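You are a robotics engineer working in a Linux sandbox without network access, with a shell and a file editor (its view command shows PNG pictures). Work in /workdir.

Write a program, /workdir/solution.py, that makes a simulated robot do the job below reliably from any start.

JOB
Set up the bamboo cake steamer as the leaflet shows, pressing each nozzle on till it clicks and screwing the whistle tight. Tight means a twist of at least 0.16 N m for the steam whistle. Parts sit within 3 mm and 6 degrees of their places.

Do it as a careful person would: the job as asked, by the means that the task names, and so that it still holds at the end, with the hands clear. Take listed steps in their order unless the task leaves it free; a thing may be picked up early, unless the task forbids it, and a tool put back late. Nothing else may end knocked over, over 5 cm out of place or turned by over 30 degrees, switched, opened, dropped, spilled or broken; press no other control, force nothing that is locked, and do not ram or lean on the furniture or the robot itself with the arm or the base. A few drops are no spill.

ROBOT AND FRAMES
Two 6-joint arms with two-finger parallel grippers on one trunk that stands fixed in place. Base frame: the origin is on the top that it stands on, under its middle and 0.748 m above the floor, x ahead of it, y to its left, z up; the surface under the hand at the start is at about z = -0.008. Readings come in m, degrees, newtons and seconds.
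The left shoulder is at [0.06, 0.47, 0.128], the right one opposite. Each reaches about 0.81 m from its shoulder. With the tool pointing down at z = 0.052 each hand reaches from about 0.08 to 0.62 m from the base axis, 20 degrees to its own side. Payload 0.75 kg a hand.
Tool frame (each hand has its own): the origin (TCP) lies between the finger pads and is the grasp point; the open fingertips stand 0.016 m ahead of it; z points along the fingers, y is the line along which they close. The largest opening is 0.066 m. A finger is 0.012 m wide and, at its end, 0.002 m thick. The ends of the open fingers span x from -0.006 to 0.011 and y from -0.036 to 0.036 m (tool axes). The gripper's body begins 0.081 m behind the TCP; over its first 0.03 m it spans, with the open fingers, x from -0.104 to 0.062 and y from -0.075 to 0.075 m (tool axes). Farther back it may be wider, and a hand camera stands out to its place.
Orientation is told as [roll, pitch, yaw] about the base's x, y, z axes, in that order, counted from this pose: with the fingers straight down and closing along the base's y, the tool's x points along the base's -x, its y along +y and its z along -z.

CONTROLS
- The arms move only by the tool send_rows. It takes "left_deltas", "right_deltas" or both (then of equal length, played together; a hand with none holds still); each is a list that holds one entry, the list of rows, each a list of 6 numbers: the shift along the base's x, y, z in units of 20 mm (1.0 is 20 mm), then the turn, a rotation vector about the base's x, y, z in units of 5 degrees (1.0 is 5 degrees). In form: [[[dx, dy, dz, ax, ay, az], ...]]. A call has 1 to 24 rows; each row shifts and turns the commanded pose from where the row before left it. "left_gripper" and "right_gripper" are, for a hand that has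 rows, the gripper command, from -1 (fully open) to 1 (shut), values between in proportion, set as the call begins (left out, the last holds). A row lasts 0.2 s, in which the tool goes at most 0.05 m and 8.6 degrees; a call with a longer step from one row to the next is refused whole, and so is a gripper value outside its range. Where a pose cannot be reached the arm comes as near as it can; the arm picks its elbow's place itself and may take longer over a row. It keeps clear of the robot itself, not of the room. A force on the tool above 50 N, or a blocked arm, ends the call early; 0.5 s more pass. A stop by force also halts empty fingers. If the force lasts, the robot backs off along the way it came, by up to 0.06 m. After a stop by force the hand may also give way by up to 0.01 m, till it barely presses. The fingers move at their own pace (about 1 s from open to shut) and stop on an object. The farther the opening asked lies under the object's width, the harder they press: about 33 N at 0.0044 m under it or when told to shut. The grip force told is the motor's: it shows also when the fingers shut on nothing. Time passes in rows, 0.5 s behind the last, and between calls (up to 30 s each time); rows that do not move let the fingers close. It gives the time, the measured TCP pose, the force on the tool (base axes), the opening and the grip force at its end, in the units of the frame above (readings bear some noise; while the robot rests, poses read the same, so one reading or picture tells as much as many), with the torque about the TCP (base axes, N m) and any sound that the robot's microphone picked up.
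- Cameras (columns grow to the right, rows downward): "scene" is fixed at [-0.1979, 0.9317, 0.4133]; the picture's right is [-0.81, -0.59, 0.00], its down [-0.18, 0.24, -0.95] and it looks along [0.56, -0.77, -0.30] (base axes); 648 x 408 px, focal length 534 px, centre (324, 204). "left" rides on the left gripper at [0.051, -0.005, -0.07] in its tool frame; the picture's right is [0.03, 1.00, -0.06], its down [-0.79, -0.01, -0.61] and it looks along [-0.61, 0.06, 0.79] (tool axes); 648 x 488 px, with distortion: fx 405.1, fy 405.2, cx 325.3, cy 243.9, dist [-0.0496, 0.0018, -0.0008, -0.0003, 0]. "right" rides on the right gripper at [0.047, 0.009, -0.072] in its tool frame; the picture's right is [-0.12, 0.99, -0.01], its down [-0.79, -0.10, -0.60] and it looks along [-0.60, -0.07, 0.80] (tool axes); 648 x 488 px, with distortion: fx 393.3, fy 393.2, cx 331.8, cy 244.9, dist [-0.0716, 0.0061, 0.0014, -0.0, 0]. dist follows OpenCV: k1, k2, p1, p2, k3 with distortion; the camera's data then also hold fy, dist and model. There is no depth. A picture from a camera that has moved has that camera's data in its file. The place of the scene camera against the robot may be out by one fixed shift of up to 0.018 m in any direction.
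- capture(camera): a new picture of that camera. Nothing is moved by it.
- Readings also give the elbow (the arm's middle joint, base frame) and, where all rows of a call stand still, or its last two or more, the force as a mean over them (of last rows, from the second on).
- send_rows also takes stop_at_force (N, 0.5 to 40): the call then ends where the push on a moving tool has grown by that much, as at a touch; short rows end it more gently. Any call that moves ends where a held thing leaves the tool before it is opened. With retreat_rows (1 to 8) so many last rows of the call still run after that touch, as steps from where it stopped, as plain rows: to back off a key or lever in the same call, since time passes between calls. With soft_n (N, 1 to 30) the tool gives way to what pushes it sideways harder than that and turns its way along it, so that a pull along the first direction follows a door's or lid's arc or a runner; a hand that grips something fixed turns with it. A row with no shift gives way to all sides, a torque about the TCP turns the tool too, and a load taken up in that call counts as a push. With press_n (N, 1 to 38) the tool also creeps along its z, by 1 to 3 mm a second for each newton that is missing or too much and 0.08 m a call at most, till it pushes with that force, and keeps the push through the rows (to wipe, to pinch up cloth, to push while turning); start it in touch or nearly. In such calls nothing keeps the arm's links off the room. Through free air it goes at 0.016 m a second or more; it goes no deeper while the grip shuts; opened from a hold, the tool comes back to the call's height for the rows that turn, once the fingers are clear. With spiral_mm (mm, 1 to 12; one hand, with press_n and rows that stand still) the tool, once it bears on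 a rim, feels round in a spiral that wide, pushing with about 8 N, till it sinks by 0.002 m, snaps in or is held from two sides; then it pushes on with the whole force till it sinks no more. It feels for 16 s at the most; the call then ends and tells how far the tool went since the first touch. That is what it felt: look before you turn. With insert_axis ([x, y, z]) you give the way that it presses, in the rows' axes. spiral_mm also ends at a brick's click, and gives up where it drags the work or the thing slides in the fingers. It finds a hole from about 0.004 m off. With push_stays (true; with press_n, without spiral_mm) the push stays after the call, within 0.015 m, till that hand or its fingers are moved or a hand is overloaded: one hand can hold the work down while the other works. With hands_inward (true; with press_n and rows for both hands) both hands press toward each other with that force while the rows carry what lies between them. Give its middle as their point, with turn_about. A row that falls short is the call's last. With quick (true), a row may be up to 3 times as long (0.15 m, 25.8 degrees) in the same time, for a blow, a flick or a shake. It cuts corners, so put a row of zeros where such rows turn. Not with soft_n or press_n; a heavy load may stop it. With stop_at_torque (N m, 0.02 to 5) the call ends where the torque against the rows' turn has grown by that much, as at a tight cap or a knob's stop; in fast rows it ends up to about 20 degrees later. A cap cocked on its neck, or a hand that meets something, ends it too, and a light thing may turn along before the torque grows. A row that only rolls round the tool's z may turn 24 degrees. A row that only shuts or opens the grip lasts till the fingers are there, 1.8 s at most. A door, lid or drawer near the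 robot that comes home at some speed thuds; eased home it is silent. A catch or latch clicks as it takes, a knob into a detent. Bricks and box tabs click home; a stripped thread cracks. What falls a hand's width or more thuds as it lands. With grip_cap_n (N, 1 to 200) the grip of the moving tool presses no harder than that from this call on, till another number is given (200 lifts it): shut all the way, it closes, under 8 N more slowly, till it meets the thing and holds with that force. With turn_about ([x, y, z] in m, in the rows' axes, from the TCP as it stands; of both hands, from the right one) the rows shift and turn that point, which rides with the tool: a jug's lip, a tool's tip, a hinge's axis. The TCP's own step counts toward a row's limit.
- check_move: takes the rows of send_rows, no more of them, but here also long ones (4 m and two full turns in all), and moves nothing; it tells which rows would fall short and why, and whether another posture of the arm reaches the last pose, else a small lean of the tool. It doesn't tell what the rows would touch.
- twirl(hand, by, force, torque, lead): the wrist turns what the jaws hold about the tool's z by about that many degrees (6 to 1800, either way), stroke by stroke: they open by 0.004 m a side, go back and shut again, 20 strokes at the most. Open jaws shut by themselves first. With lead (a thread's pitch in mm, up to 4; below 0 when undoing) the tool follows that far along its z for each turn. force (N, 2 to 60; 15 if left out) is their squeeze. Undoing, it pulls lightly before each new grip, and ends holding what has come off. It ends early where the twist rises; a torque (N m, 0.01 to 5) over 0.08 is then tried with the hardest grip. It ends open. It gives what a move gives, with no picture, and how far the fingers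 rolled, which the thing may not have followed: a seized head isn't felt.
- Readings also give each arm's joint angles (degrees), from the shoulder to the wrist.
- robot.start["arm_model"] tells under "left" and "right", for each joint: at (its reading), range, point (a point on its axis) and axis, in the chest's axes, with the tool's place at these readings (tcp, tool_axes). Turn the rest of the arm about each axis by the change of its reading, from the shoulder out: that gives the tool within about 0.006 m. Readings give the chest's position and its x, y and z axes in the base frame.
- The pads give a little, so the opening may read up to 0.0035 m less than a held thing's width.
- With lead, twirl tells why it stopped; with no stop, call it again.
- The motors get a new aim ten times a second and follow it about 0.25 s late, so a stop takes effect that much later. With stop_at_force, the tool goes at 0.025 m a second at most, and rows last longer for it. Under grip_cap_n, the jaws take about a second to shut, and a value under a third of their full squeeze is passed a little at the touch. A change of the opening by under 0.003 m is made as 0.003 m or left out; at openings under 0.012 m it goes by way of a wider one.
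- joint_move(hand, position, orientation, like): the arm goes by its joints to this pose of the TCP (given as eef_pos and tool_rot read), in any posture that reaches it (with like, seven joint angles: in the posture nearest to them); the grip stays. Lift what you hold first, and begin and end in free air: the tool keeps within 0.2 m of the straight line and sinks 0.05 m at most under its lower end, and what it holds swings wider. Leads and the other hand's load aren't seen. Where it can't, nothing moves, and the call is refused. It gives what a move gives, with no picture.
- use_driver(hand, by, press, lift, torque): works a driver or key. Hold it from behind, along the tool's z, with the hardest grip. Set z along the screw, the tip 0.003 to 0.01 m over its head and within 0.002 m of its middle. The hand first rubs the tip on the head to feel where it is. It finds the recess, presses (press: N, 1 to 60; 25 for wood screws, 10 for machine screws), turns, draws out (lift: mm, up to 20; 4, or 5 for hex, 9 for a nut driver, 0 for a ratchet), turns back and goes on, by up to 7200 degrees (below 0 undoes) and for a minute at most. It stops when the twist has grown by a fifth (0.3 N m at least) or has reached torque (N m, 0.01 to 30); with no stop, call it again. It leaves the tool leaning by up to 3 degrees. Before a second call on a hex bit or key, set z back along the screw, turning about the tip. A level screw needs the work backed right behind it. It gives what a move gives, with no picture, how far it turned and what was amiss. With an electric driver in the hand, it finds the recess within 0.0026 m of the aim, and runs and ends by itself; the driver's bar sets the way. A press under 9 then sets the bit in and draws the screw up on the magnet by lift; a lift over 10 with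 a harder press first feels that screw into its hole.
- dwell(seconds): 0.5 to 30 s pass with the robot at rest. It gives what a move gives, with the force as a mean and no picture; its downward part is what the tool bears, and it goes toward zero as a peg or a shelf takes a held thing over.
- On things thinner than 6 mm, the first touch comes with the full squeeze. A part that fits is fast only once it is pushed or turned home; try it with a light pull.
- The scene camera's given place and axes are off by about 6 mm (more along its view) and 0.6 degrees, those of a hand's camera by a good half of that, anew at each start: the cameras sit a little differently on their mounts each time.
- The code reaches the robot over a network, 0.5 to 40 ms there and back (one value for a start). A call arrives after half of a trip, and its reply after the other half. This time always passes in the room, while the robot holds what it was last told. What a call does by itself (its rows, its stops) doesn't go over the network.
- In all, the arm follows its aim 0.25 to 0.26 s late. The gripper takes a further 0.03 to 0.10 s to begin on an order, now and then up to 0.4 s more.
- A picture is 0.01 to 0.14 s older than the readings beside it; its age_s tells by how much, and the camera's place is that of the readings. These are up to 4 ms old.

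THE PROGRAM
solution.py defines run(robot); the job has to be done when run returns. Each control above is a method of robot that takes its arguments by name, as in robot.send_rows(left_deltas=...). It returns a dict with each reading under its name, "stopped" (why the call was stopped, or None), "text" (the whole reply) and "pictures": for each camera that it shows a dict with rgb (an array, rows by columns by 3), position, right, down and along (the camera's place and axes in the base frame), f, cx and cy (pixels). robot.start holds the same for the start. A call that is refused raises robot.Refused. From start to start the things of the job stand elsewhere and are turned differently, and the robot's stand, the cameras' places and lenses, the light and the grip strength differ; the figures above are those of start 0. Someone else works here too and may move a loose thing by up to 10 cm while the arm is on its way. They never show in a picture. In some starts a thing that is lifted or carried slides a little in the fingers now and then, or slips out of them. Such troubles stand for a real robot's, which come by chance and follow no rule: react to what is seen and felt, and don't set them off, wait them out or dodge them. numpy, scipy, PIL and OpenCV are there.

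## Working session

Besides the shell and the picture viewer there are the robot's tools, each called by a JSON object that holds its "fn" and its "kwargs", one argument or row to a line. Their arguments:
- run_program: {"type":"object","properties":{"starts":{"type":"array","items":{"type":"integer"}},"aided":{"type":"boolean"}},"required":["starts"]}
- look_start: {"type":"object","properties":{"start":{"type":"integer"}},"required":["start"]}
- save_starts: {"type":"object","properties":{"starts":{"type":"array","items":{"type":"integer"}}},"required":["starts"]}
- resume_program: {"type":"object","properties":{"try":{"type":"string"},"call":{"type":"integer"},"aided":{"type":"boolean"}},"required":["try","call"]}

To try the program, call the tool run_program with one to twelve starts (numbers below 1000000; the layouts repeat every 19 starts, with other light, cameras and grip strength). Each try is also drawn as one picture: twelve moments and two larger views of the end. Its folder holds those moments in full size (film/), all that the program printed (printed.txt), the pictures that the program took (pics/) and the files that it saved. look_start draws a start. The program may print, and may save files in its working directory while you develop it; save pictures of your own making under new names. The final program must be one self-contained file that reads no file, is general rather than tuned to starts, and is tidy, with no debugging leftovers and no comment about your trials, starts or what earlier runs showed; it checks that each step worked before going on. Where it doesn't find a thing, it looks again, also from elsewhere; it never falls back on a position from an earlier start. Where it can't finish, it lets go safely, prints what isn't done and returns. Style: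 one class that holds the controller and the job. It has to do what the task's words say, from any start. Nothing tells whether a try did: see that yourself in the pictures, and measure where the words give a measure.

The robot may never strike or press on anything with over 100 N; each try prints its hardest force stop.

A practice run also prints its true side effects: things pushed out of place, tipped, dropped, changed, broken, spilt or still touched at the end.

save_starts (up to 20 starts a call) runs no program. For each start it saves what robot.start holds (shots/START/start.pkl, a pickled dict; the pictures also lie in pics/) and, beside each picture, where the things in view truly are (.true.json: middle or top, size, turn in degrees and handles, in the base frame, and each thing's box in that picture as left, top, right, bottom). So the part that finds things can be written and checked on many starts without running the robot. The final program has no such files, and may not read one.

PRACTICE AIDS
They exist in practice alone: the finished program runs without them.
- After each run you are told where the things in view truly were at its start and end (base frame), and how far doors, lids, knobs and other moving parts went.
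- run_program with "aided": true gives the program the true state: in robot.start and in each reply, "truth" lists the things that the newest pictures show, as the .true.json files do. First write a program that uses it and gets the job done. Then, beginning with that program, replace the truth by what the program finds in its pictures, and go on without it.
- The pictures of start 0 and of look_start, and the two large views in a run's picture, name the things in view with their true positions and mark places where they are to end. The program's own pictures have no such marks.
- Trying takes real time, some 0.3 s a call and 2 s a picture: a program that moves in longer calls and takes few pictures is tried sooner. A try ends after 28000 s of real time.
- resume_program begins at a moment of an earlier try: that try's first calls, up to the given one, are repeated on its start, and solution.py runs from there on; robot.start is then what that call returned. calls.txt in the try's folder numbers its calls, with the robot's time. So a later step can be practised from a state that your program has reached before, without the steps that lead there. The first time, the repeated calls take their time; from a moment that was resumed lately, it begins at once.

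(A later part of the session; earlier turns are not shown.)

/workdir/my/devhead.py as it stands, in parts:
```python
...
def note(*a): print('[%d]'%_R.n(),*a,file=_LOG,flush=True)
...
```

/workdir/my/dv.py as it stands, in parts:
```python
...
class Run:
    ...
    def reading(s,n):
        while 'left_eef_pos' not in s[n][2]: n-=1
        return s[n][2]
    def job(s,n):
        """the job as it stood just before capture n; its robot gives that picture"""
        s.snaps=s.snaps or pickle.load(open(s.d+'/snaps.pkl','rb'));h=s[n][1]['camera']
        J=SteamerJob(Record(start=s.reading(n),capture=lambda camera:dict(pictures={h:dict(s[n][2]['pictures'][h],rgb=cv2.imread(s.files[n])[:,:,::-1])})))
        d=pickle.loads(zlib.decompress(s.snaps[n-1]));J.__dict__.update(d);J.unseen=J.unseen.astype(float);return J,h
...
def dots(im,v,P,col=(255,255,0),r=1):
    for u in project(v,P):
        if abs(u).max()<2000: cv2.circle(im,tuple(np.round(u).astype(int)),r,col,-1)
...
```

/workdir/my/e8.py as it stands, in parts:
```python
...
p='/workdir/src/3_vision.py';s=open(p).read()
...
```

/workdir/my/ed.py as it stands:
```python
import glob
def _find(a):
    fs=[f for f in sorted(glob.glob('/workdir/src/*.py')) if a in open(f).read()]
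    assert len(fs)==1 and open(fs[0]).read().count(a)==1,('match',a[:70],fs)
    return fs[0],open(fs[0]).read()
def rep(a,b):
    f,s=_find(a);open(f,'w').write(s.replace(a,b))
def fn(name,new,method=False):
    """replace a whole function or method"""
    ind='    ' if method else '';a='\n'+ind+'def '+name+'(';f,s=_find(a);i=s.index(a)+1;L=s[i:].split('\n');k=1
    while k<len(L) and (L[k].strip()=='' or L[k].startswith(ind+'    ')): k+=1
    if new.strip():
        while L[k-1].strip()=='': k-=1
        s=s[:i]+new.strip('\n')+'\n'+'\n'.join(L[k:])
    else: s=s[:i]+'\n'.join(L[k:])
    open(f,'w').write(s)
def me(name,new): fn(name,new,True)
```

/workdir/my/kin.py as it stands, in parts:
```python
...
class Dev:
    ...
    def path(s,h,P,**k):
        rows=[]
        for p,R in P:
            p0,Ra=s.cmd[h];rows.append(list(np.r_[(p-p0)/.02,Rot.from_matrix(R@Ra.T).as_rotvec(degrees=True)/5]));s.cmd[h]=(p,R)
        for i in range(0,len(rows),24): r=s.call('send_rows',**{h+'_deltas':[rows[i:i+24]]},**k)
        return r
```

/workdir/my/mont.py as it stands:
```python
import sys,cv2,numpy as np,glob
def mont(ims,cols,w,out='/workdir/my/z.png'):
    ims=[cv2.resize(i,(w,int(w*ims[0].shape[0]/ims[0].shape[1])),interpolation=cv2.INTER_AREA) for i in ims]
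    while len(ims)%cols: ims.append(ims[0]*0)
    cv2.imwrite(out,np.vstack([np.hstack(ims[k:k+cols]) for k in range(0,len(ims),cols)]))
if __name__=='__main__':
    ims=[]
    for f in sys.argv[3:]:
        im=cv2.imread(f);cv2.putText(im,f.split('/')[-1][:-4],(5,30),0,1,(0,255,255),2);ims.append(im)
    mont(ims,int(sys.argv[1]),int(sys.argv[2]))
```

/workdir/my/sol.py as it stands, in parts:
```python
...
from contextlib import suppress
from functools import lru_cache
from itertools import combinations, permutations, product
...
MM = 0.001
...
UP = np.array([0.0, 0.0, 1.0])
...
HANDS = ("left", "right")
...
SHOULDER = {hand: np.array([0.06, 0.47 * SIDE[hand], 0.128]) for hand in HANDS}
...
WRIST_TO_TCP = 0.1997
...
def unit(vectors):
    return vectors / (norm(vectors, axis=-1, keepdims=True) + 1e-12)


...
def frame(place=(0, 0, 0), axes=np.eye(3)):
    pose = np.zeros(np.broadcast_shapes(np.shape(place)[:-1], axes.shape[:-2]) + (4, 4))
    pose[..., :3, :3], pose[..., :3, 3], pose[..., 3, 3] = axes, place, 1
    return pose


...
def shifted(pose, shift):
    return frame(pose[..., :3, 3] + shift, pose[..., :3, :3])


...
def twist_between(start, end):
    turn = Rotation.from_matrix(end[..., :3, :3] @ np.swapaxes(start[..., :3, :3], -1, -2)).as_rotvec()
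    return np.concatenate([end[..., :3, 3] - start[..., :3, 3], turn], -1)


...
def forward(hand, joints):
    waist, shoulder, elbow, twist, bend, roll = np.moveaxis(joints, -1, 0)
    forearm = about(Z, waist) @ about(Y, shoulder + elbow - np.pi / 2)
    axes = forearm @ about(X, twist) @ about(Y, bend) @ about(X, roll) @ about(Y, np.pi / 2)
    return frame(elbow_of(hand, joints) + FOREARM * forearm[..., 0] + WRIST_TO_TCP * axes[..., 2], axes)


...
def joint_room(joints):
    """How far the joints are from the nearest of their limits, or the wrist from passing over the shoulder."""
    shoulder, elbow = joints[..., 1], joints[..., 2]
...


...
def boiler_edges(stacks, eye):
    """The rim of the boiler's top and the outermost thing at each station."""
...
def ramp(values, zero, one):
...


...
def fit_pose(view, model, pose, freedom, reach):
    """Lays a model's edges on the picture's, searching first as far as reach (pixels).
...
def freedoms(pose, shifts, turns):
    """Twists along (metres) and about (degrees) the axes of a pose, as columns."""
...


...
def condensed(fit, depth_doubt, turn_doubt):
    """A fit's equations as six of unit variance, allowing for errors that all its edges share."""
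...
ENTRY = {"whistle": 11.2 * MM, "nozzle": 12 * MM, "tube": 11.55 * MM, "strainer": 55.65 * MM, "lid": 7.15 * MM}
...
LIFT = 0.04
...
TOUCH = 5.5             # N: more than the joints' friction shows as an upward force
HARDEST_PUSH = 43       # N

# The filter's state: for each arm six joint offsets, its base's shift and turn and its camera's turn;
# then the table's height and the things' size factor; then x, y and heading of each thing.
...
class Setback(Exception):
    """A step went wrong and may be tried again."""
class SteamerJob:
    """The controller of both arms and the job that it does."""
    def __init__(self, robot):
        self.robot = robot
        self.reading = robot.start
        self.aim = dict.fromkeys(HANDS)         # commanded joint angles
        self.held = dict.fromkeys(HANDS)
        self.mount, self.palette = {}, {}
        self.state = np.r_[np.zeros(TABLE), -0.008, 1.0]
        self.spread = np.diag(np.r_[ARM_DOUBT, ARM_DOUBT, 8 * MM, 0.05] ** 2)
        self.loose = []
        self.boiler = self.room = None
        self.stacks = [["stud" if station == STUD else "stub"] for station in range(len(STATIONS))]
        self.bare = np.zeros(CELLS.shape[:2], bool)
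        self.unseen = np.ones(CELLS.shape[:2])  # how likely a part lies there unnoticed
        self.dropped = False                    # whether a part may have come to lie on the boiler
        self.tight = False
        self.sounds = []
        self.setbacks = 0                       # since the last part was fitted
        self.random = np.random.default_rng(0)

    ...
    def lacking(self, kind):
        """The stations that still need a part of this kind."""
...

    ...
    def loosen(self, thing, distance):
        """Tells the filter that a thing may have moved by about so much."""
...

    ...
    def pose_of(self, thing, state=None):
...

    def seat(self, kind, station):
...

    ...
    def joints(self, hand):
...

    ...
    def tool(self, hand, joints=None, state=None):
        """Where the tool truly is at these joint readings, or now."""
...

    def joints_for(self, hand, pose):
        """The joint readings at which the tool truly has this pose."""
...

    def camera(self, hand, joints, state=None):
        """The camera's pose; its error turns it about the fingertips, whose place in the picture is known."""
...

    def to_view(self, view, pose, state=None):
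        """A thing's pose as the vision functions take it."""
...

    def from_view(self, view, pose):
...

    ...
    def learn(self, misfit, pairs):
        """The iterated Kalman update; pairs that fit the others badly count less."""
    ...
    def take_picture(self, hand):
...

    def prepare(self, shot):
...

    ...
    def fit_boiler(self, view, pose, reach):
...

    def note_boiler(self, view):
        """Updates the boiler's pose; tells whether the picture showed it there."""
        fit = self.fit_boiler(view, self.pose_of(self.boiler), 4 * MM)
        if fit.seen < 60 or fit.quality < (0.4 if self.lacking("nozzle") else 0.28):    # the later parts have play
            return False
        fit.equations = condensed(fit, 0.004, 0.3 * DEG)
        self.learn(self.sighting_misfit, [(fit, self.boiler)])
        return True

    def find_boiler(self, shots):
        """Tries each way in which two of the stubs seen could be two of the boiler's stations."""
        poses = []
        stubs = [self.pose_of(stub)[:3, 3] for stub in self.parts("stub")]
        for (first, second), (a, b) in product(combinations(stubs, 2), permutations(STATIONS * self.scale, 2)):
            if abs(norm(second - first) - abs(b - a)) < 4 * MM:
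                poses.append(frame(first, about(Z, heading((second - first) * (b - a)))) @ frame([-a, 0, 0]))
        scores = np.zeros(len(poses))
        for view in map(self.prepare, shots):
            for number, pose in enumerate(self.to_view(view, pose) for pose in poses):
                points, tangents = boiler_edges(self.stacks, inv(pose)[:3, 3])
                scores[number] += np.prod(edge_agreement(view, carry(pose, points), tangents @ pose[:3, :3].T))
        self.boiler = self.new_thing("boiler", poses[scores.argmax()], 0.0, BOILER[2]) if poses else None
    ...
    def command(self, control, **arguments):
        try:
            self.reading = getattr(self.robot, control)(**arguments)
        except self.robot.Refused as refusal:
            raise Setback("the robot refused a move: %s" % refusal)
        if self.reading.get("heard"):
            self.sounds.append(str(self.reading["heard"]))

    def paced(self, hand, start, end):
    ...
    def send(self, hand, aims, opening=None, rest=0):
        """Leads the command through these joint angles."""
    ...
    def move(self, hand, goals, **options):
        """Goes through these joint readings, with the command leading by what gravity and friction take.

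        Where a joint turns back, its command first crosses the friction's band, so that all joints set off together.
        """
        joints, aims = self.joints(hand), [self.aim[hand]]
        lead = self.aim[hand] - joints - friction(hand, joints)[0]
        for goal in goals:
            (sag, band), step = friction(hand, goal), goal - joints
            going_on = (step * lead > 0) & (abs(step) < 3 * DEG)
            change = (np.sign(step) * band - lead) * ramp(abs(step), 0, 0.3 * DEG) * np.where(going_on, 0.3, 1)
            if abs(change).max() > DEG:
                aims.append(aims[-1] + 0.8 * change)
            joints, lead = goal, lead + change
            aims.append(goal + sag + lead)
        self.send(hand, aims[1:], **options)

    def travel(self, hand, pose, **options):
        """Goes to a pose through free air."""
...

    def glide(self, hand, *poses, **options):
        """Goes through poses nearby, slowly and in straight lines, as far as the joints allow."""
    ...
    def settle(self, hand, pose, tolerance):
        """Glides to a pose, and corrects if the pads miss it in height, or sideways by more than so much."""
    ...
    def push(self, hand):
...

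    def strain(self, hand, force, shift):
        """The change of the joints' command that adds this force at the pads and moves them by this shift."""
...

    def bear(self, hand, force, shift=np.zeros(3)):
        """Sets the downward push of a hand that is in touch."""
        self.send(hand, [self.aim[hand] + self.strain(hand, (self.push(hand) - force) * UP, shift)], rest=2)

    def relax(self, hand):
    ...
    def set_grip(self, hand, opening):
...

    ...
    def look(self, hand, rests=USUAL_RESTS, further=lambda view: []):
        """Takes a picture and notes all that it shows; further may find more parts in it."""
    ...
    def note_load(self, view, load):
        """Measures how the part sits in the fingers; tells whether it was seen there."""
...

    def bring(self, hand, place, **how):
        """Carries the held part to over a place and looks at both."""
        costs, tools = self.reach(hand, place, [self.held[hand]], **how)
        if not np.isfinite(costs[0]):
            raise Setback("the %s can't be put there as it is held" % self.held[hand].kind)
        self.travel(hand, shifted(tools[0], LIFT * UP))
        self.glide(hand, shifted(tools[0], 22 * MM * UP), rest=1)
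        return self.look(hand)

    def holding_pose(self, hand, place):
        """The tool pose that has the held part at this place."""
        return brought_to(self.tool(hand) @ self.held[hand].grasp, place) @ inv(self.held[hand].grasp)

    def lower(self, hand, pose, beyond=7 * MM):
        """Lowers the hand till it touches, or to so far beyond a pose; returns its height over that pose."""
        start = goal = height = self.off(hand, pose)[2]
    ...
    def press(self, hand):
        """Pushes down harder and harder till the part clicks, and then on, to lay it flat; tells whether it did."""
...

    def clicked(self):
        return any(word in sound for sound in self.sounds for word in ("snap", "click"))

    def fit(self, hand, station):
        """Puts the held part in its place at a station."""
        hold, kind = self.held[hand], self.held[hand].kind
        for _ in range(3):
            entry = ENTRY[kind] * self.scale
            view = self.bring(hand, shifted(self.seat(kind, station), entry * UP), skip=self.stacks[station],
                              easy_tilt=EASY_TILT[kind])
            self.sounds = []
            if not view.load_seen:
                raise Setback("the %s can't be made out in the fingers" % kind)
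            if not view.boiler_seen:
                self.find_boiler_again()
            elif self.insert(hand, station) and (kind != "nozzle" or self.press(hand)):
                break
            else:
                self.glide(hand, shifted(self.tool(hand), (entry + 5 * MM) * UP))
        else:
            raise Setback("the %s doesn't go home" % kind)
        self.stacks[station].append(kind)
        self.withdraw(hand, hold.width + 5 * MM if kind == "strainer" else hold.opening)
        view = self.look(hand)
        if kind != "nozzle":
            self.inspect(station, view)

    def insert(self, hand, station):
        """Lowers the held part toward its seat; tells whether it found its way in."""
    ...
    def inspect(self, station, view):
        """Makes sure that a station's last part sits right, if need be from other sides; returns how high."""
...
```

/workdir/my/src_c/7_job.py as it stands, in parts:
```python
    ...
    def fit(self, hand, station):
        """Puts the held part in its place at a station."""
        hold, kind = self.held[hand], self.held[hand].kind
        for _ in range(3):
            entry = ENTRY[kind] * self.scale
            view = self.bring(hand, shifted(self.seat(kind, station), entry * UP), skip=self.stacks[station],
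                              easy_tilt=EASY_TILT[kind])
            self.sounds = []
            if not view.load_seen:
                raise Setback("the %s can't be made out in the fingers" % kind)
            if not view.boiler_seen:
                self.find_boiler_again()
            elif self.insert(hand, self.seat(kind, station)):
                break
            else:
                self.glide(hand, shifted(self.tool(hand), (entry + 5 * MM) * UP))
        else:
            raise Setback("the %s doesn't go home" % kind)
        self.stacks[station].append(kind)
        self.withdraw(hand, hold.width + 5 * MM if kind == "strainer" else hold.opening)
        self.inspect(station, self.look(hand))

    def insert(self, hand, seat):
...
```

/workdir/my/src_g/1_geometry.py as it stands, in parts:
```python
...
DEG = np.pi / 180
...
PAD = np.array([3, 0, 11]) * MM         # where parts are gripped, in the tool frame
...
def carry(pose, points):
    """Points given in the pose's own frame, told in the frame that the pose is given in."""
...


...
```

View /workdir/my/z.png

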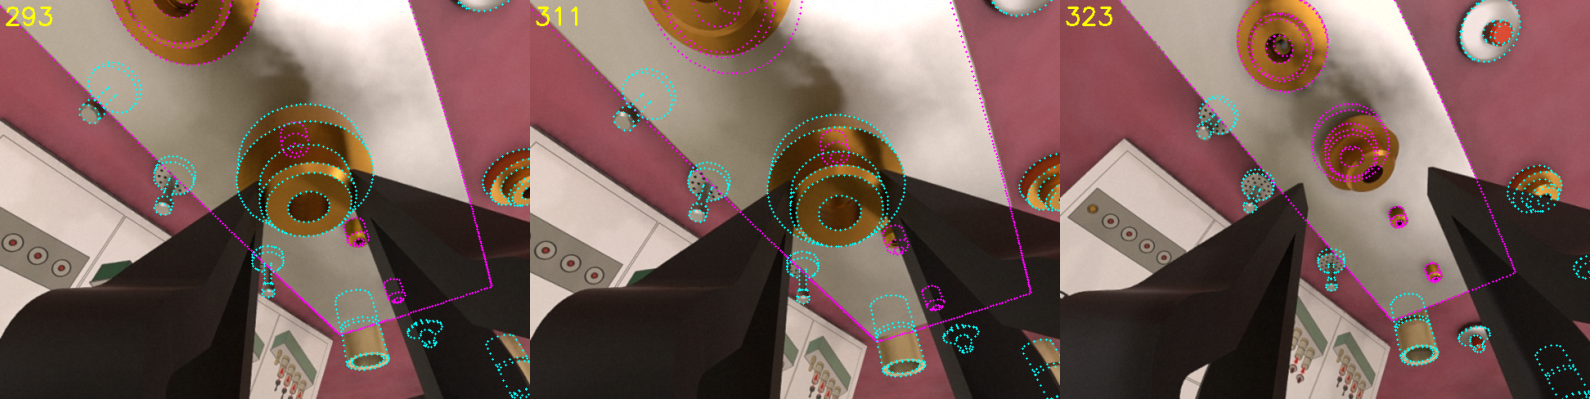

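```bash
cd /workdir; cat > my/t18.py <<'EOF'
from dv import *
R=Run(sys.argv[1]);J=SteamerJob(Record(start=None))
for i in range(int(sys.argv[2]),int(sys.argv[3])):
    n,k,r,d=R[i]
    if n!='send_rows': continue
    h='left' if 'left_deltas' in k else 'right';J.reading=r;J.state=d['state'];aim=R[i+1][3]['aim'][h]
    print(i,'q',J.joints(h)/DEG,'lead',((aim-J.joints(h))/DEG).round(1),'aimpad',carry(J.tool(h,aim),PAD)[0]*1000,'pad',carry(J.tool(h),PAD)[0]*1000,r[h+'_torque'],len(k[h+'_deltas'][0]))
EOF
python my/t18.py 032_start119 292 318; sed -n 20,36p src/1_geometry.py; grep -n -A12 "^def brought_to\|^def joint_room" src/1_geometry.py
```

```text
292 q [62.6 41.7 45.2  4.8 82.4  2.7] lead [ 0.2 -0.1 -1.1 -0.2  0.4  0.4] aimpad [319.5  49.3 123.4] pad [320.2  46.7 117. ] [-0.09, 0.12, 0.01] 4
294 q [62.6 41.3 47.4  4.8 80.2  2.6] lead [ 0.  -3.  -0.2 -0.2 -0.2  0.2] aimpad [321.5  48.3 141.4] pad [320.5  47.1 110.2] [-0.09, 0.08, 0.02] 3
295 q [62.5 40.8 48.7  4.8 79.   2.4] lead [-0.  -2.7 -0.6 -0.2 -0.1  0.4] aimpad [323.   48.2 138. ] pad [321.3  46.3 107.3] [-0.1, 0.12, -0.01] 1
296 q [62.4 40.6 50.6  5.1 77.   2.3] lead [ 0.1 -0.6 -1.  -0.5  0.7  0.7] aimpad [322.9  48.  111.7] pad [321.7  46.9 100. ] [-0.16, 0.07, 0.02] 3
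297 q [62.4 40.6 50.5  4.9 77.2  2.8] lead [ 0.1 -1.  -1.2 -0.2  0.4  0.2] aimpad [323.3  49.3 117.9] pad [321.6  46.5 100.9] [0.14, -0.01, 0.02] 3
298 q [62.5 40.7 50.7  5.  76.9  2.7] lead [ 0.   0.3 -0.7 -0.5  1.   0.2] aimpad [322.   45.2  99.5] pad [321.3  47.   99. ] [-0.03, 0.0, 0.05] 4
299 q [62.5 40.7 50.8  4.9 76.8  2.8] lead [-0.   1.4 -0.3 -0.5  1.4  0.1] aimpad [320.9  41.3  84.4] pad [321.   46.7  98.1] [0.07, -0.02, 0.01] 4
300 q [62.5 40.6 51.2  5.  77.   2.7] lead [-0.1  2.5 -0.2 -0.7  1.4  0.2] aimpad [319.9  37.6  71.6] pad [320.   44.9  96.3] [0.19, -0.04, 0.01] 4
301 q [62.5 40.7 51.   4.8 77.1  2.4] lead [-0.1  3.8  0.6 -0.7  1.3  0.5] aimpad [318.8  33.2  53.8] pad [319.9  44.8  95.7] [-0.09, 0.06, 0.04] 4
302 q [62.6 40.9 51.3  4.7 76.9  2.4] lead [-0.3  5.2  0.9 -0.7  1.6  0.5] aimpad [317.4  28.3  36.3] pad [319.5  44.5  93. ] [-0.17, -0.1, 0.12] 4
303 q [62.6 40.9 51.3  4.7 76.9  2.4] lead [-0.3  5.9  1.3 -0.8  1.4  0.5] aimpad [317.2  26.2  27.1] pad [319.5  44.6  92.9] [-0.1, 0.0, 0.06] 3
304 q [62.6 40.8 51.5  4.7 76.7  2.4] lead [-0.3  6.8  1.4 -0.9  1.4  0.5] aimpad [316.8  23.7  17.7] pad [319.5  44.7  92.5] [-0.38, 0.18, 0.06] 3
305 q [62.6 40.8 51.6  4.7 76.7  2.4] lead [-0.4  6.6  1.2 -0.9  1.1  0.5] aimpad [318.3  25.9  20.6] pad [319.5  44.6  92.5] [-0.41, 0.18, 0.06] 3
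306 q [62.6 40.8 51.5  4.7 76.7  2.4] lead [-0.4  7.   1.3 -1.   0.8  0.5] aimpad [318.7  25.2  16.1] pad [319.5  44.7  92.4] [-0.41, 0.17, 0.03] 3
307 q [62.7 40.1 52.7  4.5 75.6  2.5] lead [-0.1  0.  -1.2  0.1  1.2  0.1] aimpad [320.6  44.3  99. ] pad [319.8  44.3  93.2] [0.09, -0.13, 0.02] 9
308 q [62.5 40.3 52.1  4.9 76.8  2. ] lead [ 0.  -1.6 -3.1 -0.3  2.1  0.5] aimpad [321.2  45.7 126.7] pad [318.9  42.1  94. ] [0.29, -0.1, -0.04] 3
309 q [62.3 40.5 42.9  4.8 85.5  2. ] lead [ 0.2  1.1 -3.4 -0.3  1.2  1.1] aimpad [322.6  47.5 148.8] pad [320.4  42.  140.8] [-0.11, 0.06, 0.01] 11
310 q [62.4 41.6 45.9  4.8 82.2  2.9] lead [ 0.3  0.3 -1.6 -0.3  0.5  0.7] aimpad [321.7  48.1 120.3] pad [321.4  44.1 114.1] [-0.07, 0.05, 0.03] 4
312 q [62.4 52.9 25.6  5.  98.9  2.7] lead [  0.4   4.8 -11.7   0.1   5.8   1. ] aimpad [318.7  48.7 118.5] pad [320.   42.3 106.9] [0.03, -0.04, -0.02] 3
313 q [ 62.4  55.3  22.5   5.2 102.3   3.2] lead [ 0.4  3.5 -2.3 -0.   2.6  0.6] aimpad [310.4  34.4  77. ] pad [316.6  37.7  98.9] [0.36, -0.26, 0.01] 4
314 q [62.4 55.2 24.1  5.  99.7  2.9] lead [ 0.5  3.3 -4.5  0.   0.4  0.3] aimpad [318.8  51.8  81.2] pad [319.7  42.1  91.4] [-0.6, 0.24, 0.01] 3
315 q [ 62.4  55.6  23.4   5.1 100.1   2.8] lead [ 0.6  2.7 -5.3  0.1  0.5  0.6] aimpad [318.8  53.9  91.2] pad [319.7  42.2  91.3] [-0.08, -0.13, -0.02] 3
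316 q [62.7 53.7 22.5  5.1 99.1  2.7] lead [ 0.3 -1.1 -4.9  0.   1.7  0.8] aimpad [318.4  55.6 152.4] pad [319.7  50.1 115.3] [-0.13, 0.02, 0.01] 6
317 q [62.7 53.9 23.3  5.3 98.6  2.8] lead [ 0.3  0.1 -5.1 -0.3  2.4  0.7] aimpad [318.4  54.1 134.6] pad [318.9  50.4 109. ] [-0.04, 0.0, 0.02] 4
DEG = np.pi / 180
X, Y, Z = range(3)
UP = np.array([0.0, 0.0, 1.0])

# ---------------------------------------------------------------------------------------- robot

HANDS = ("left", "right")
SIDE = {"left": 1, "right": -1}
SHOULDER = {hand: np.array([0.06, 0.47 * SIDE[hand], 0.128]) for hand in HANDS}
UPPER_ARM = np.array([0.05955, 0.0, 0.3])
FOREARM = 0.3
WRIST_TO_TCP = 0.1997
JOINT_LOW = np.array([-165, -95, 22, -165, 14, -170]) * DEG
JOINT_HIGH = np.array([165, 66, 165, 165, 121, 170]) * DEG
JOINT_WEIGHT = np.array([0.5, 0.5, 0.35, 0.2, 0.2, 0.1])     # about how far a radian moves the hand
STIFFNESS = np.array([180, 330, 400, 90, 100, 15])           # N m for each radian
FINGERS_DOWN = np.diag([-1.0, 1.0, -1.0])
90:def brought_to(pose, place):
91-    """The pose of a round part moved to a place, with the least turn that lines up its axis."""
92-    return frame(place[:3, 3], Rotation.align_vectors(place[:3, 2], pose[:3, 2])[0].as_matrix() @ pose[:3, :3])
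93-
94-
95-def heading(vector):
96-    return np.arctan2(vector[..., 1], vector[..., 0])
97-
98-
99-def pointing(azimuth, tilt):
100-    """Tool axes with the fingers closing level and raised from straight down toward the azimuth."""
101-    return about(Z, azimuth) @ about(Y, -tilt) @ FINGERS_DOWN
102-
--
146:def joint_room(joints):
147-    """How far the joints are from the nearest of their limits, or the wrist from passing over the shoulder."""
148-    shoulder, elbow = joints[..., 1], joints[..., 2]
149-    wrist_out = (about(Y, shoulder) @ UPPER_ARM)[..., 0] + FOREARM * np.sin(shoulder + elbow)
150-    return np.minimum(np.minimum(joints - JOINT_LOW, JOINT_HIGH - joints).min(-1), 8 * (wrist_out - 0.035))
151-
152-
153-def levers(hand, joints):
154-    """How far the pads move along x, y and z for a radian of each joint."""
155-    return slopes(lambda angles: carry(forward(hand, angles), PAD)[:, 0], joints)[1]
156-
157-
158-def friction(hand, joints):
```

```bash
cd /workdir; cat > my/t19.py <<'EOF'
from dv import *
import matplotlib;matplotlib.use('Agg');import matplotlib.pyplot as plt
EOF
python my/t19.py 2>&1 | tail -1; cat > my/t19.py <<'EOF'
from dv import *
J=SteamerJob(Record(start=None));D=[]
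for d in sorted(glob.glob('/workdir/runs/03[12]*')):
    R=Run(d.split('/')[-1])
    for i in range(R.n0+60,R.n0+len(R.log)-1):
        n,k,r,dd=R[i]
        if n!='send_rows' or R[i+1][0]!='capture': continue
        h='left' if 'left_deltas' in k else 'right';J.reading=r;aim=R[i+1][3]['aim'][h];q=J.joints(h)
        W=lambda q:norm((forward(h,q)@[0,0,-WRIST_TO_TCP,1])[:3]-SHOULDER[h])
        D.append((int(d[-3:]),i,h=='left',q[2]/DEG,r[h+'_joint angles'][3],(aim-q)[2]/DEG,(W(aim)-W(q))*1000))
D=np.array(D)
for a,b in[(15,30),(30,40),(40,50),(50,60),(60,80),(80,110),(110,170)]:
    m=D[(D[:,3]>a)&(D[:,3]<=b)];len(m) and print(a,b,len(m),'elbow read-mine',np.percentile(m[:,4]-m[:,3],[10,50,90]),'lead',np.percentile(m[:,5],[2,10,50,90,98]),'radial',np.percentile(m[:,6],[2,10,50,90,98]))
for s in(119,114,120):
  for l in(0,1): m=D[(D[:,0]==s)&(D[:,2]==l)];print(s,l,' '.join('%d:%.0f'%(x[1],x[6]) for x in m[::max(1,len(m)//26)]))
print(Run('032_start119')[304][2]['text'][:300])
EOF
python my/t19.py
```

```text
ModuleNotFoundError: No module named 'matplotlib'
15 30 4 elbow read-mine [-0.3 -0.2  0.4] lead [-6.5 -4.9  1.4  5.   5.8] radial [-2.8 -2.6 -1.   1.6  2.1]
30 40 20 elbow read-mine [-0.1 -0.1  0.2] lead [-2.3 -0.7 -0.   1.2  1.5] radial [-1.8 -1.6  0.   0.8  2.2]
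40 50 90 elbow read-mine [-0.2 -0.   0.1] lead [-2.1 -1.3  0.2  1.1  2.1] radial [-3.  -1.7 -0.4  1.9  3.3]
50 60 165 elbow read-mine [-0.1 -0.   0.1] lead [-1.6 -1.1 -0.2  0.8  1.5] radial [-2.8 -1.4  0.3  2.1  3.2]
60 80 195 elbow read-mine [-0.1 -0.   0.1] lead [-1.4 -1.  -0.2  0.7  1. ] radial [-2.5 -1.6  0.5  2.6  3.8]
80 110 180 elbow read-mine [-0.1 -0.   0. ] lead [-1.3 -0.9 -0.2  0.4  0.8] radial [-2.7 -1.7  0.8  3.2  4.4]
110 170 157 elbow read-mine [-0.1 -0.   0. ] lead [-1.1 -0.5  0.1  0.5  0.7] radial [-3.2 -2.1 -0.2  2.2  4.5]
119 0 67:0 75:4 77:2 85:-0 92:3 94:-1 103:-0 116:3 118:3 253:4 255:-0 264:1 282:2 284:3 292:2 310:2 322:2 324:2 333:3 340:3 398:0 406:2 414:2 416:1 418:6 420:5 428:1 444:1 489:1 499:1 510:2 575:2 584:2 594:4 596:2 605:2 617:3 629:2 644:1 653:2
119 1 343:3 368:-1 447:-3 468:-2 513:-2 533:-1 553:-1 656:-2 699:-2 705:-3 735:-1 759:-1 771:-1 810:1 816:-1 845:0 851:0 899:0 905:3 939:2 945:0 972:1 978:-1 997:1 1016:3 1023:2 1029:3
114 0 68:-1 84:4 88:-0 99:0 107:4 125:-1 130:4 144:-0 155:2 163:0 176:3 188:0 346:-2 361:-1 393:3 404:-1 520:0 539:-2 571:-2 607:1 624:1 636:-3 647:-1 652:-4 670:2 680:-3 721:-4 742:-0 801:-4 818:-0 837:-0 841:-0
114 1 80:-1 93:-2 111:2 117:2 137:3 141:-1 150:-1 166:0 180:0 192:-1 208:1 212:-2 242:1 299:-0 425:-2 446:0 472:0 496:-1 507:-2 542:-3 560:-1 594:-2 696:-3 718:-2 755:-3 771:-1 789:-1
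120 0 71:1 78:5 80:2 89:-1 96:3 98:-0 106:1 117:3 119:2 296:2 298:-1 307:1 323:2 409:1 417:-1 428:3 507:1 515:-0 524:2 587:-0 596:1 607:2 609:1 618:0 626:1 628:0 636:0 644:-0 669:4 678:-0 687:1
120 1 327:1 335:-1 356:-0 358:-0 366:-0 381:3 383:-1 391:-1 406:-0 431:0 439:-1 451:1 453:1 461:-1 471:-1 473:-2 480:-1 482:1 484:-1 493:-1 504:0 527:-1 535:0 545:2 547:-1 555:-1 564:1 566:-1 574:-1 584:-2 648:2 656:-2 666:0 691:1 699:-3 711:1 713:-2 715:-1 717:-4 719:-0
time_s: 420.9
left_eef_pos: [0.3074, 0.5132, 0.2574]
left_tool_rot: [-0.1, 9.9, 10.1]
left_contact_force: [3.1, 0.6, 2.4]
left_mean force: [3.25, -0.01, 1.8]
left_torque: [0.01, 0.11, 0.03]
left_gripper_width: 0.0661
left_finger_force: 0.1
left_joint angles: [-10.0, -13.8, 0.0, 99.9, 0.1, 103.9, 0.1
```

```bash
cd /workdir; cat > my/t20.py <<'EOF'
from dv import *
U=np.repeat([MM,DEG],3)
R=Run('032_start119')
for n in(293,311,323,352,429):
    J,h=R.job(n);v=J.prepare(J.take_picture(h));J.held[h] and J.note_load(v,J.held[h]);P=J.pose_of(J.boiler)
    print(n,[(r,round(float(f.quality),2),(twist_between(P,J.from_view(v,f.pose))/U)[[0,1,2,5]]) for r in(4,8,14) for f in[J.fit_boiler(v,P,r*MM)]])
EOF
python my/t20.py; grep -h "check nozzle" runs/0[23]*/dev.txt | awk '{print $4}' | sort | uniq -c; grep "check nozzle NOTE" runs/0[23]*/dev.txt; grep -h "check nozzle ok" runs/0[23]*/dev.txt | tr -d '[]m' | awk '{print $5, $9, sqrt($10*$10+$11*$11)}' | python -c "
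import sys,numpy as np;a=np.loadtxt(sys.stdin);print(np.percentile(a,[0,1,5,50,95,99,100],axis=0).T)"; grep -h EVENT runs/0[23]*/dev.txt | cut -d']' -f2 | cut -c1-50| sort | uniq -c
```

```text
293 [(4, 0.79, array([ 0. ,  0.2, -1. ,  0.1])), (8, 0.79, array([ 0. ,  0.2, -1. ,  0.1])), (14, 0.79, array([ 0. ,  0.2, -1. ,  0.1]))]
311 [(4, 0.47, array([-1.2,  1.4,  0.2, -0.1])), (8, 0.47, array([-1.2,  1.4,  0.2, -0.1])), (14, 0.47, array([-1.2,  1.4,  0.3, -0.1]))]
323 [(4, 0.48, array([ 0.6, -3.1,  0.5,  0.2])), (8, 0.48, array([ 0.5, -3.2,  0.5,  0.2])), (14, 0.48, array([ 0.5, -3.2,  0.5,  0.2]))]
352 [(4, 0.7, array([-0.1, -0.9, -0.5, -0.2])), (8, 0.7, array([-0.1, -0.9, -0.5, -0.2])), (14, 0.69, array([-0. , -0.8, -0.4, -0.2]))]
429 [(4, 0.63, array([-0.2, -0.8,  0.1, -0.1])), (8, 0.64, array([-0.2, -1. ,  0.2, -0.1])), (14, 0.64, array([-0.3, -1.1,  0.2, -0.1]))]
      1 NOTE
      1 m0.67
      2 m0.70
      1 m0.71
      3 m0.72
      5 m0.73
      2 m0.74
      1 m0.75
      1 m0.76
      1 m0.77
      1 m0.78
      1 m0.81
      1 m0.83
      1 m0.86
    158 ok
runs/032_start119/dev.txt:[323]  check nozzle NOTE m0.14 q0.12 [-0.3 -0.5 -0.8  0.   1.5  0. ]
[[0.58       0.6257     0.67       0.75       0.81       0.8486
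  0.87      ]
 [0.         0.257      0.585      1.1        1.9        2.1
  2.5       ]
 [0.         0.         0.         0.141421   0.77461965 1.982561
  2.57099   ]]
      2   EVENT None pop
    176   EVENT None snap
      5   EVENT None thud
      1   EVENT stopped in row 10 (right hand): the held t
      1   EVENT stopped in row 12 (left hand): the held th
      1   EVENT stopped in row 15 (right hand): the held t
      1   EVENT stopped in row 17 (left hand): the force o
      1   EVENT stopped in row 19 (right hand): the force 
      1   EVENT stopped in row 21 (right hand): the force 
      1   EVENT stopped in row 3 (left hand): the force on
      1   EVENT stopped in row 3 (right hand): the force o
      1   EVENT stopped in row 3 (right hand): the held th
      1   EVENT stopped in row 4 (right hand): the force o
      1   EVENT stopped in row 5 (left hand): the held thi
      1   EVENT stopped in row 5 (right hand): the force o
      2   EVENT stopped in row 6 (left hand): the held thi
      4   EVENT stopped in row 7 (left hand): the held thi
      1   EVENT stopped in row 7 (right hand): the held th
```

```bash
cd /workdir; cat >> my/t20.py <<'EOF'
ims=[]
for n in(311,323):
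    J,h=R.job(n);v=J.prepare(J.take_picture(h));J.held[h] and J.note_load(v,J.held[h]);P=J.pose_of(J.boiler);im=cv2.imread(R.files[n])
    fs=[J.fit_boiler(v,P@frame([x*MM,0,0]),4*MM) for x in(0,-8,-4,4,8)];print([(round(float(f.quality),2),(twist_between(P,J.from_view(v,f.pose))/U)[[0,1,2,5]]) for f in fs])
    f=max(fs,key=lambda f:f.quality);dots(im,v,carry(f.pose,boiler_edges(J.stacks,inv(f.pose)[:3,3])[0]),(255,0,255));ims.append(im)
mont(ims,2,648)
EOF
python my/t20.py | tail -2; grep -B6 -A6 "EVENT None pop" runs/02*/dev.txt | cut -c1-140
```

```text
[(0.47, array([-1.2,  1.4,  0.2, -0.1])), (0.4, array([-1.2,  9.4, -0.3, -0.1])), (0.49, array([-1.5,  2.3, -0.1, -0.1])), (0.8, array([-2.3, -4.9, -0.4, -0.1])), (0.8, array([-2.3, -4.9, -0.4, -0.1]))]
[(0.48, array([ 0.6, -3.1,  0.5,  0.2])), (0.3, array([1.3, 7.5, 0.3, 0.1])), (0.29, array([ 1.3,  4.4, -0.9, -0.4])), (0.48, array([ 0.5, -3.1,  0.5,  0.2])), (0.29, array([ 0.3, -5.9,  0.3,  0.5]))]
runs/022_start5/dev.txt-[328]   look l - noz [0, 0, 0, 0, 1]
runs/022_start5/dev.txt-[333]  EVENT stopped in row 7 (left hand): the held thing left the tool; the commanded pose is now the measured one 
runs/022_start5/dev.txt-[335] SETBACK the nozzle slipped out of the fingers
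runs/022_start5/dev.txt-[337]   look l - lid noz [0, 0, 0, 0, 1]
runs/022_start5/dev.txt-[337] PLAN nozzle [265  39  13] 2 st 0 l tilt 2
runs/022_start5/dev.txt-[339]   look l - noz [0, 0, 0, 0, 1]
runs/022_start5/dev.txt:[344]  EVENT None pop
runs/022_start5/dev.txt-[347]  load m0.77 0.76 [-1.4  0.   3.3 -0.  -6.5  0. ] w 28.1/29.5 tilt 0
runs/022_start5/dev.txt-[347]   look l - str [0, -1, 0, 0, 1]
runs/022_start5/dev.txt-[349]  load m0.70 0.70 [-0.  -0.   0.1 -0.  -0.1  0. ] w 28.1/29.5 tilt 30
runs/022_start5/dev.txt-[349]   look l - str [0, -1, 0, 0, 1]
runs/022_start5/dev.txt-[351]  load m0.72 0.73 [-0.   0.   0.1 -0.  -0.1  0.1] w 28.1/29.5 tilt 15
runs/022_start5/dev.txt-[351]   look l - lid str [0, -1, 0, 0, 1]
```

View /workdir/my/z.png

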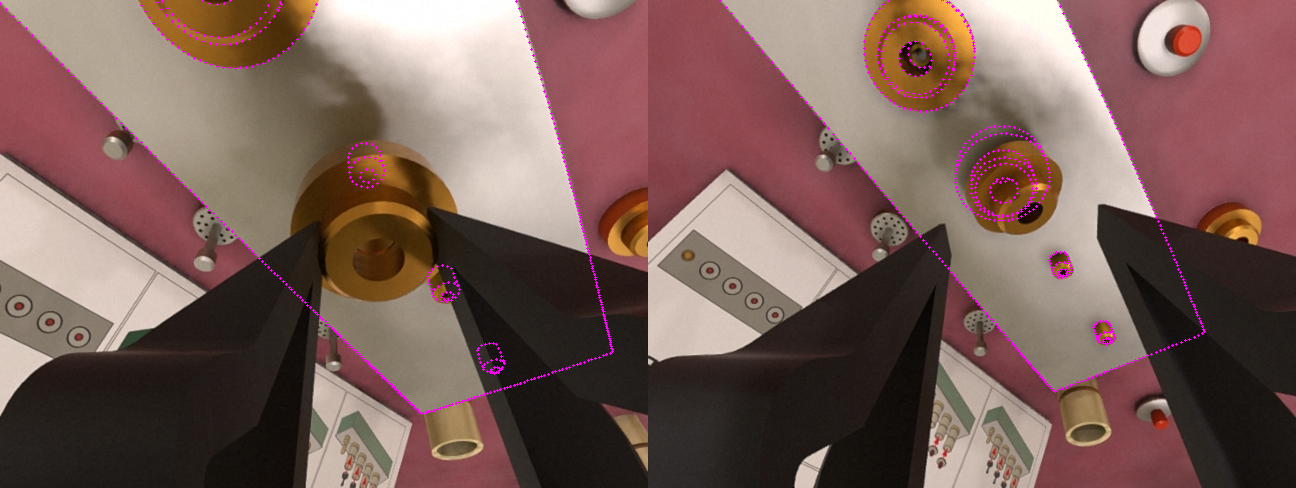

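```bash
cd /workdir; cat > my/t21.py <<'EOF'
from dv import *
J=SteamerJob(Record(start=None));D=[]
for d in sorted(sum([glob.glob('/workdir/runs/%s*'%p) for p in sys.argv[1:]],[])):
    if not os.path.exists(d+'/log.pkl'): continue
    R=Run(d.split('/')[-1]);cur=None
    for i in range(R.n0+2,R.n0+len(R.log)-1):
        n,k,r,dd=R[i]
        if n!='send_rows': continue
        if 'press' not in dd['stack'] or 'relax' in dd['stack']: cur=None;continue
        h='left' if 'left_deltas' in k else 'right';J.state=dd['state']
        if cur is None:
            J.reading=R.reading(i-1);T0=J.tool(h);p0=carry(T0,PAD)[0];rad=unit((p0-SHOULDER[h])*[1,1,0]);x=unit(np.cross(T0[:3,1],UP));x*=np.sign(x@rad)
            cur=dict(run=d[14:17]+'_'+d[23:],i=i,reach=norm((p0-SHOULDER[h])[:2]),tilt=np.arcsin(T0[:3,2]@x)/DEG,ang=np.arccos(x@rad)/DEG,seq=[],snap=None);D.append(cur)
        J.reading=r;p=carry(J.tool(h),PAD)[0]-p0
        if 'snap' in str(r.get('heard')): cur['snap']=len(cur['seq'])
        cur['seq'].append((r[h+'_contact_force'][2],p@x*1000,p[2]*1000))
pre=lambda c:c['seq'][(c['snap'] if c['snap'] is not None else len(c['seq']))-1] if c['snap']!=0 else (0,0,0)
A=np.array([(c['reach'],c['tilt'],c['ang'],*pre(c),c['seq'][-1][1]) for c in D]);print(len(A),'no snap',sum(c['snap'] is None for c in D))
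print('force before snap',np.percentile(A[:,3],[5,25,50,75,95,100]),'drift',np.percentile(A[:,4],[0,5,25,50,75,95,100]),'final',np.percentile(A[:,6],[0,5,25,50,75,95,100]))
for nm,col,ed in(('reach',0,[0,.4,.45,.5,.55,.7]),('tilt',1,[-60,-3,3,12,20,60]),('ang',2,[0,15,40,65,91])):
    print(nm,[('%g-%g'%(a,b),int(m.sum()),'%.1f±%.1f'%(A[m,6].mean(),A[m,6].std())) for a,b in zip(ed,ed[1:]) for m in[(A[:,col]>=a)&(A[:,col]<b)] if m.any()])
for c in sorted(D,key=lambda c:-abs(pre(c)[1]))[:9]: print(c['run'],c['i'],'r%.2f t%.0f a%.0f'%(c['reach'],c['tilt'],c['ang']),' '.join(('*' if j==c['snap'] else '')+'%.0fN:%.1f/%.1f'%s for j,s in enumerate(c['seq'])))
EOF
python my/t21.py 023 024 025 030 031 032
```

```text
122 no snap 4
force before snap [ 7.  15.7 19.8 23.  28.6 42.6] drift [-3.4 -2.  -0.7 -0.2 -0.   0.2  0.5] final [-3.3 -2.4 -1.1 -0.6 -0.2  0.1  0.4]
reach [('0-0.4', 20, '-0.9±0.8'), ('0.4-0.45', 16, '-0.8±0.7'), ('0.45-0.5', 27, '-0.7±0.8'), ('0.5-0.55', 31, '-0.5±0.6'), ('0.55-0.7', 28, '-1.2±0.9')]
tilt [('-60--3', 9, '-0.2±0.4'), ('-3-3', 70, '-0.7±0.7'), ('3-12', 27, '-1.0±0.9'), ('12-20', 7, '-1.7±0.8'), ('20-60', 9, '-0.9±1.0')]
ang [('0-15', 105, '-0.9±0.8'), ('15-40', 9, '-0.8±0.9'), ('40-65', 4, '0.1±0.2'), ('65-91', 4, '-0.1±0.2')]
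030_118 271 r0.49 t16 a2 10N:-0.4/-1.6 13N:-0.3/-3.1 20N:-3.2/-7.3 37N:-3.4/-8.1 36N:-3.4/-8.2 38N:-3.4/-8.4 *36N:-2.2/-10.8 37N:-2.2/-10.8
023_12 243 r0.47 t1 a1 10N:-0.4/-1.9 20N:-0.7/-3.6 19N:-1.6/-4.9 26N:-2.7/-7.4 *35N:-2.4/-11.3 40N:-2.4/-11.3
032_119 298 r0.58 t10 a2 10N:0.3/-1.9 19N:-0.1/-2.8 17N:-2.2/-4.6 25N:-2.2/-5.2 36N:-2.7/-7.9 36N:-2.6/-8.0 46N:-2.5/-8.3 40N:-2.6/-8.3 43N:-2.5/-8.4
024_15 230 r0.57 t10 a17 5N:-0.5/-1.3 17N:-2.8/-4.6 24N:-2.6/-5.5 25N:-2.6/-5.8 39N:-2.4/-6.8 39N:-2.4/-6.8 *36N:-1.4/-9.5 35N:-1.4/-9.5
032_119 317 r0.58 t3 a2 -1N:-0.1/-6.3 -2N:-2.2/-10.2 7N:-2.1/-12.6
023_12 193 r0.45 t0 a4 15N:0.0/-1.1 14N:-0.1/-1.5 21N:-2.0/-4.4 *33N:-0.8/-8.6 31N:-0.8/-8.6
024_5 222 r0.52 t0 a4 7N:0.1/-0.1 15N:-2.1/-3.4 23N:-2.0/-4.6 *26N:-0.4/-9.0 30N:-0.4/-9.1
023_14 222 r0.60 t20 a36 6N:0.1/-0.0 16N:-0.4/-1.2 21N:-2.2/-4.2 28N:-2.0/-4.5 *34N:-1.3/-6.7 43N:-1.3/-6.9
032_119 273 r0.52 t0 a1 7N:0.1/-0.1 13N:0.1/-1.9 20N:-0.7/-3.8 30N:-1.9/-5.6 34N:-1.9/-5.9 *39N:-0.6/-9.7 35N:-0.8/-9.7
```

```bash
cd /workdir; cat my/mk.py; ls my/*.py | tr '\n' ' '; cat my/dev*.py | head -70
```

```text
"""mk.py main_file [run_dir call] -> solution.py with dev wrapper"""
import sys,glob,pickle,base64
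s=''.join(open(f).read() for f in sorted(glob.glob('/workdir/src/[0-9]*.py')));open('/workdir/my/sol.py','w').write(s)
if sys.argv[1]!='final':
    s+=open('/workdir/my/devhead.py').read()+open('/workdir/my/hooks.py').read()+open(sys.argv[1]).read()
    if len(sys.argv)>2:
        S=pickle.load(open(sys.argv[2]+'/snaps.pkl','rb'));n=int(sys.argv[3]);k=[k for k in S if isinstance(k,tuple) and k[1]==n] or [n]
        s+='\nRESUME=(%d,%r)\n'%(n,base64.b64encode(S[k[0]]))
compile(s,'s','exec');open('/workdir/solution.py','w').write(s)
my/bo.py my/col.py my/devhead.py my/dv.py my/e1.py my/e10.py my/e11.py my/e2.py my/e3.py my/e4.py my/e5.py my/e6.py my/e7.py my/e8.py my/e9.py my/ed.py my/ev.py my/fin.py my/fing.py my/fr.py my/fr2.py my/fr3.py my/fr4.py my/fr5.py my/fr6.py my/hooks.py my/hy.py my/hy2.py my/id1.py my/id2.py my/id3.py my/id4.py my/id5.py my/kin.py my/kn.py my/load.py my/m1.py my/m10.py my/m2.py my/m3.py my/m4.py my/m5.py my/m6.py my/m7.py my/m8.py my/m9.py my/mk.py my/mont.py my/nz.py my/nz2.py my/plot.py my/prof.py my/prof2.py my/rp.py my/shape.py my/sol.py my/sol_old.py my/sv.py my/sv2.py my/t1.py my/t10.py my/t11.py my/t12.py my/t13.py my/t14.py my/t15.py my/t16.py my/t17.py my/t18.py my/t19.py my/t2.py my/t20.py my/t21.py my/t3.py my/t4.py my/t5.py my/t6.py my/t7.py my/t8.py my/t9.py my/tab.py my/tr.py my/vis.py my/w1.py my/w2.py my/wd.py my/wg.py 
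# ---- dev wrapper
import pickle as _pk, time as _tm, traceback as _tb, base64 as _b64, zlib as _zl, sys as _sys
np.set_printoptions(suppress=True,linewidth=200,precision=1)
class Logged:
    def __init__(s,robot):
        s.r=robot;s.start=robot.start;s.Refused=robot.Refused;s.log=[('start',{},s.strip(robot.start),None)];s.job=None;s.n0=0;s.snaps={}
    def strip(s,r):
        r=dict(r);r['pictures']={c:{k:v for k,v in p.items() if k!='rgb'} for c,p in r.get('pictures',{}).items()};return r
    def __getattr__(s,n):
        def call(**k):
            if n=='capture': s.snap()
            r=getattr(s.r,n)(**k);f=_sys._getframe(1);st=[]
            while f and f.f_code.co_name!='run': st.append(f.f_code.co_name);f=f.f_back
            s.log.append((n,k,s.strip(r),dict(aim=dict(s.job.aim),stack=[x for x in st[::-1] if x not in('command','w','main')],state=s.job.state[:32].copy())));return r
        return call
    def n(s): return s.n0+len(s.log)-1
    def snap(s,tag=None):
        d={k:v for k,v in s.job.__dict__.items() if k not in('robot','reading','last_view')}
        d['unseen']=d['unseen'].astype(np.float16)
        s.snaps[s.n() if tag is None else (tag,s.n())]=_zl.compress(_pk.dumps(d),1)
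_LOG=open('dev.txt','w');_R=None
def note(*a): print('[%d]'%_R.n(),*a,file=_LOG,flush=True)
def run(robot):
    global _R
    R=_R=Logged(robot);J=R.job=SteamerJob(R);t=_tm.process_time()
    if RESUME:
        R.n0=RESUME[0];J.__dict__.update(_pk.loads(_zl.decompress(_b64.b64decode(RESUME[1]))));J.unseen=J.unseen.astype(float)
    try: main(J)
    except Exception: print(_tb.format_exc()[-420:])
    R.snap('end');print('calls',R.n(),'MB',__import__('resource').getrusage(0).ru_maxrss//1000,'cpu %.0f'%(_tm.process_time()-t))
    _pk.dump(R.log,open('log.pkl','wb'));_pk.dump(R.snaps,open('snaps.pkl','wb'))
RESUME=None
```

```bash
cd /workdir/my; cp -r ../src src_h; cat > e12.py <<'EOF'
from ed import *
me('fit_boiler','')
me('note_boiler','''
    def note_boiler(self, view):
        """Updates the boiler's pose; tells whether the picture showed it there, or pushed a little aside."""
        pose, eye = self.pose_of(self.boiler), self.camera(view.hand, view.joints)
        freedom = freedoms(inv(eye), [4 * MM, 4 * MM, 2 * MM], [0.3, 0.3, 1.5])
        reach = 4 * MM * view.focal[0] / max((eye - pose)[2, 3] / self.scale, 0.12)
        fits = (fit_pose(view, partial(boiler_edges, self.stacks), self.to_view(view, pose @ frame([along * MM, 0, 0])),
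                         freedom, reach) for along in (0, -9, -4, 4, 9))
        kept = next(fits)
        if kept.seen < 60:
            return False
        slid = max(fits, key=lambda fit: fit.quality)
        fit = slid if slid.quality > kept.quality + 0.12 else kept
        if fit.quality < (0.4 if self.lacking("nozzle") else 0.28):     # the later parts have play
            return False
        if fit is slid:
            self.loosen(self.boiler, 5 * MM)
        fit.equations = condensed(fit, 0.004, 0.3 * DEG)
        self.learn(self.sighting_misfit, [(fit, self.boiler)])
        return True
''')
rep('from functools import lru_cache','from functools import lru_cache, partial')
rep('''        self.sounds = []
        self.setbacks''','''        self.sounds = ""
        self.setbacks''')
rep('''        if self.reading.get("heard"):
            self.sounds.append(str(self.reading["heard"]))
''','''        self.sounds += str(self.reading.get("heard") or "")
''')
rep('''            self.sounds = []
''','''            self.sounds = ""
''')
me('clicked','''
    def clicked(self):
        """Whether the part has been heard to click home, and not to pop off since."""
        return any(word in self.sounds.split("pop")[-1] for word in ("snap", "click"))
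''')
rep('''        view = self.look(hand)
        if kind != "nozzle":
            self.inspect(station, view)
''','''        self.inspect(station, self.look(hand))
''')
me('bring','''
    def bring(self, hand, place, **how):
        """Carries the held part to over a place and looks at both; does so anew if the part has turned in the grip."""
        for _ in range(3):
            costs, tools = self.reach(hand, place, [self.held[hand]], **how)
            if not np.isfinite(costs[0]):
                break
            self.travel(hand, shifted(tools[0], LIFT * UP))
            self.glide(hand, shifted(tools[0], 22 * MM * UP), rest=1)
            view = self.look(hand)
            planned, needed = self.joints_for(hand, np.array([tools[0], self.holding_pose(hand, place)]))
            if joint_room(needed) > min(joint_room(planned) - 6 * DEG, 15 * DEG):
                return view
        raise Setback("the %s can't be put there as it is held" % self.held[hand].kind)
''')
rep('''            change = (np.sign(step) * band - lead) * ramp(abs(step), 0, 0.3 * DEG) * np.where(going_on, 0.3, 1)
''','''            share = ramp(abs(step), 0, 0.3 * DEG) * np.where(going_on, 0.3, 1)
            slack = (lead[2] - np.clip(lead[2], -DEG, DEG)) * FOLDING     # a stretched arm's joints trail as one
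            change = (np.sign(step) * band - lead + slack) * share - slack * share[2]
''')
rep('''STIFFNESS = np''','''FOLDING = np.array([0, -0.5, 1, 0, -0.5, 0])                 # draws the wrist toward the shoulder
STIFFNESS = np''')
rep('''        self.send(hand, [self.aim[hand] + self.strain(hand, (self.push(hand) - force) * UP, shift)], rest=2)
''','''        way = OUTWARD * unit((self.tool(hand)[:3, 3] - SHOULDER[hand]) * [1, 1, 0]) - UP
        self.send(hand, [self.aim[hand] + self.strain(hand, (force - self.push(hand)) * way, shift)], rest=2)
''')
rep('''HARDEST_PUSH = 43       # N
''','''HARDEST_PUSH = 43       # N
OUTWARD = 0.0           # the slant of a downward push, which would else draw the hand toward its shoulder
''')
EOF
python e12.py; cat > m11.py <<'EOF'
def main(J):
    global OUTWARD
    h=[h for h in HANDS if J.held[h]][0];st=ST;kind='nozzle'
    for OUTWARD in (0.3,0.15,0.45,0.3,0.15,0.45,0.0):
        note('OUTWARD',OUTWARD);entry=ENTRY[kind]*J.scale
        J.bring(h,shifted(J.seat(kind,st),entry*UP),skip=J.stacks[st],easy_tilt=22);J.sounds=''
        J.insert(h,st) and J.press(h)
        if J.clicked():
            J.set_grip(h,J.held[h].opening);J.settle(h,J.holding_pose(h,J.seat(kind,st)),MM);J.set_grip(h,0)
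        J.glide(h,shifted(J.tool(h),.02*UP))
ST=2
EOF
cd ..; python - <<'EOF'
import pickle;S=pickle.load(open('runs/032_start119/snaps.pkl','rb'));print([k for k in S if isinstance(k,tuple)][:10])
EOF
python my/mk.py my/m11.py runs/032_start119 290
```

```text
[('supply', 58), ('fit', 100), ('supply', 254), ('fit', 261), ('supply', 283), ('fit', 290), ('supply', 323), ('fit', 349), ('supply', 367), ('fit', 374)]
```

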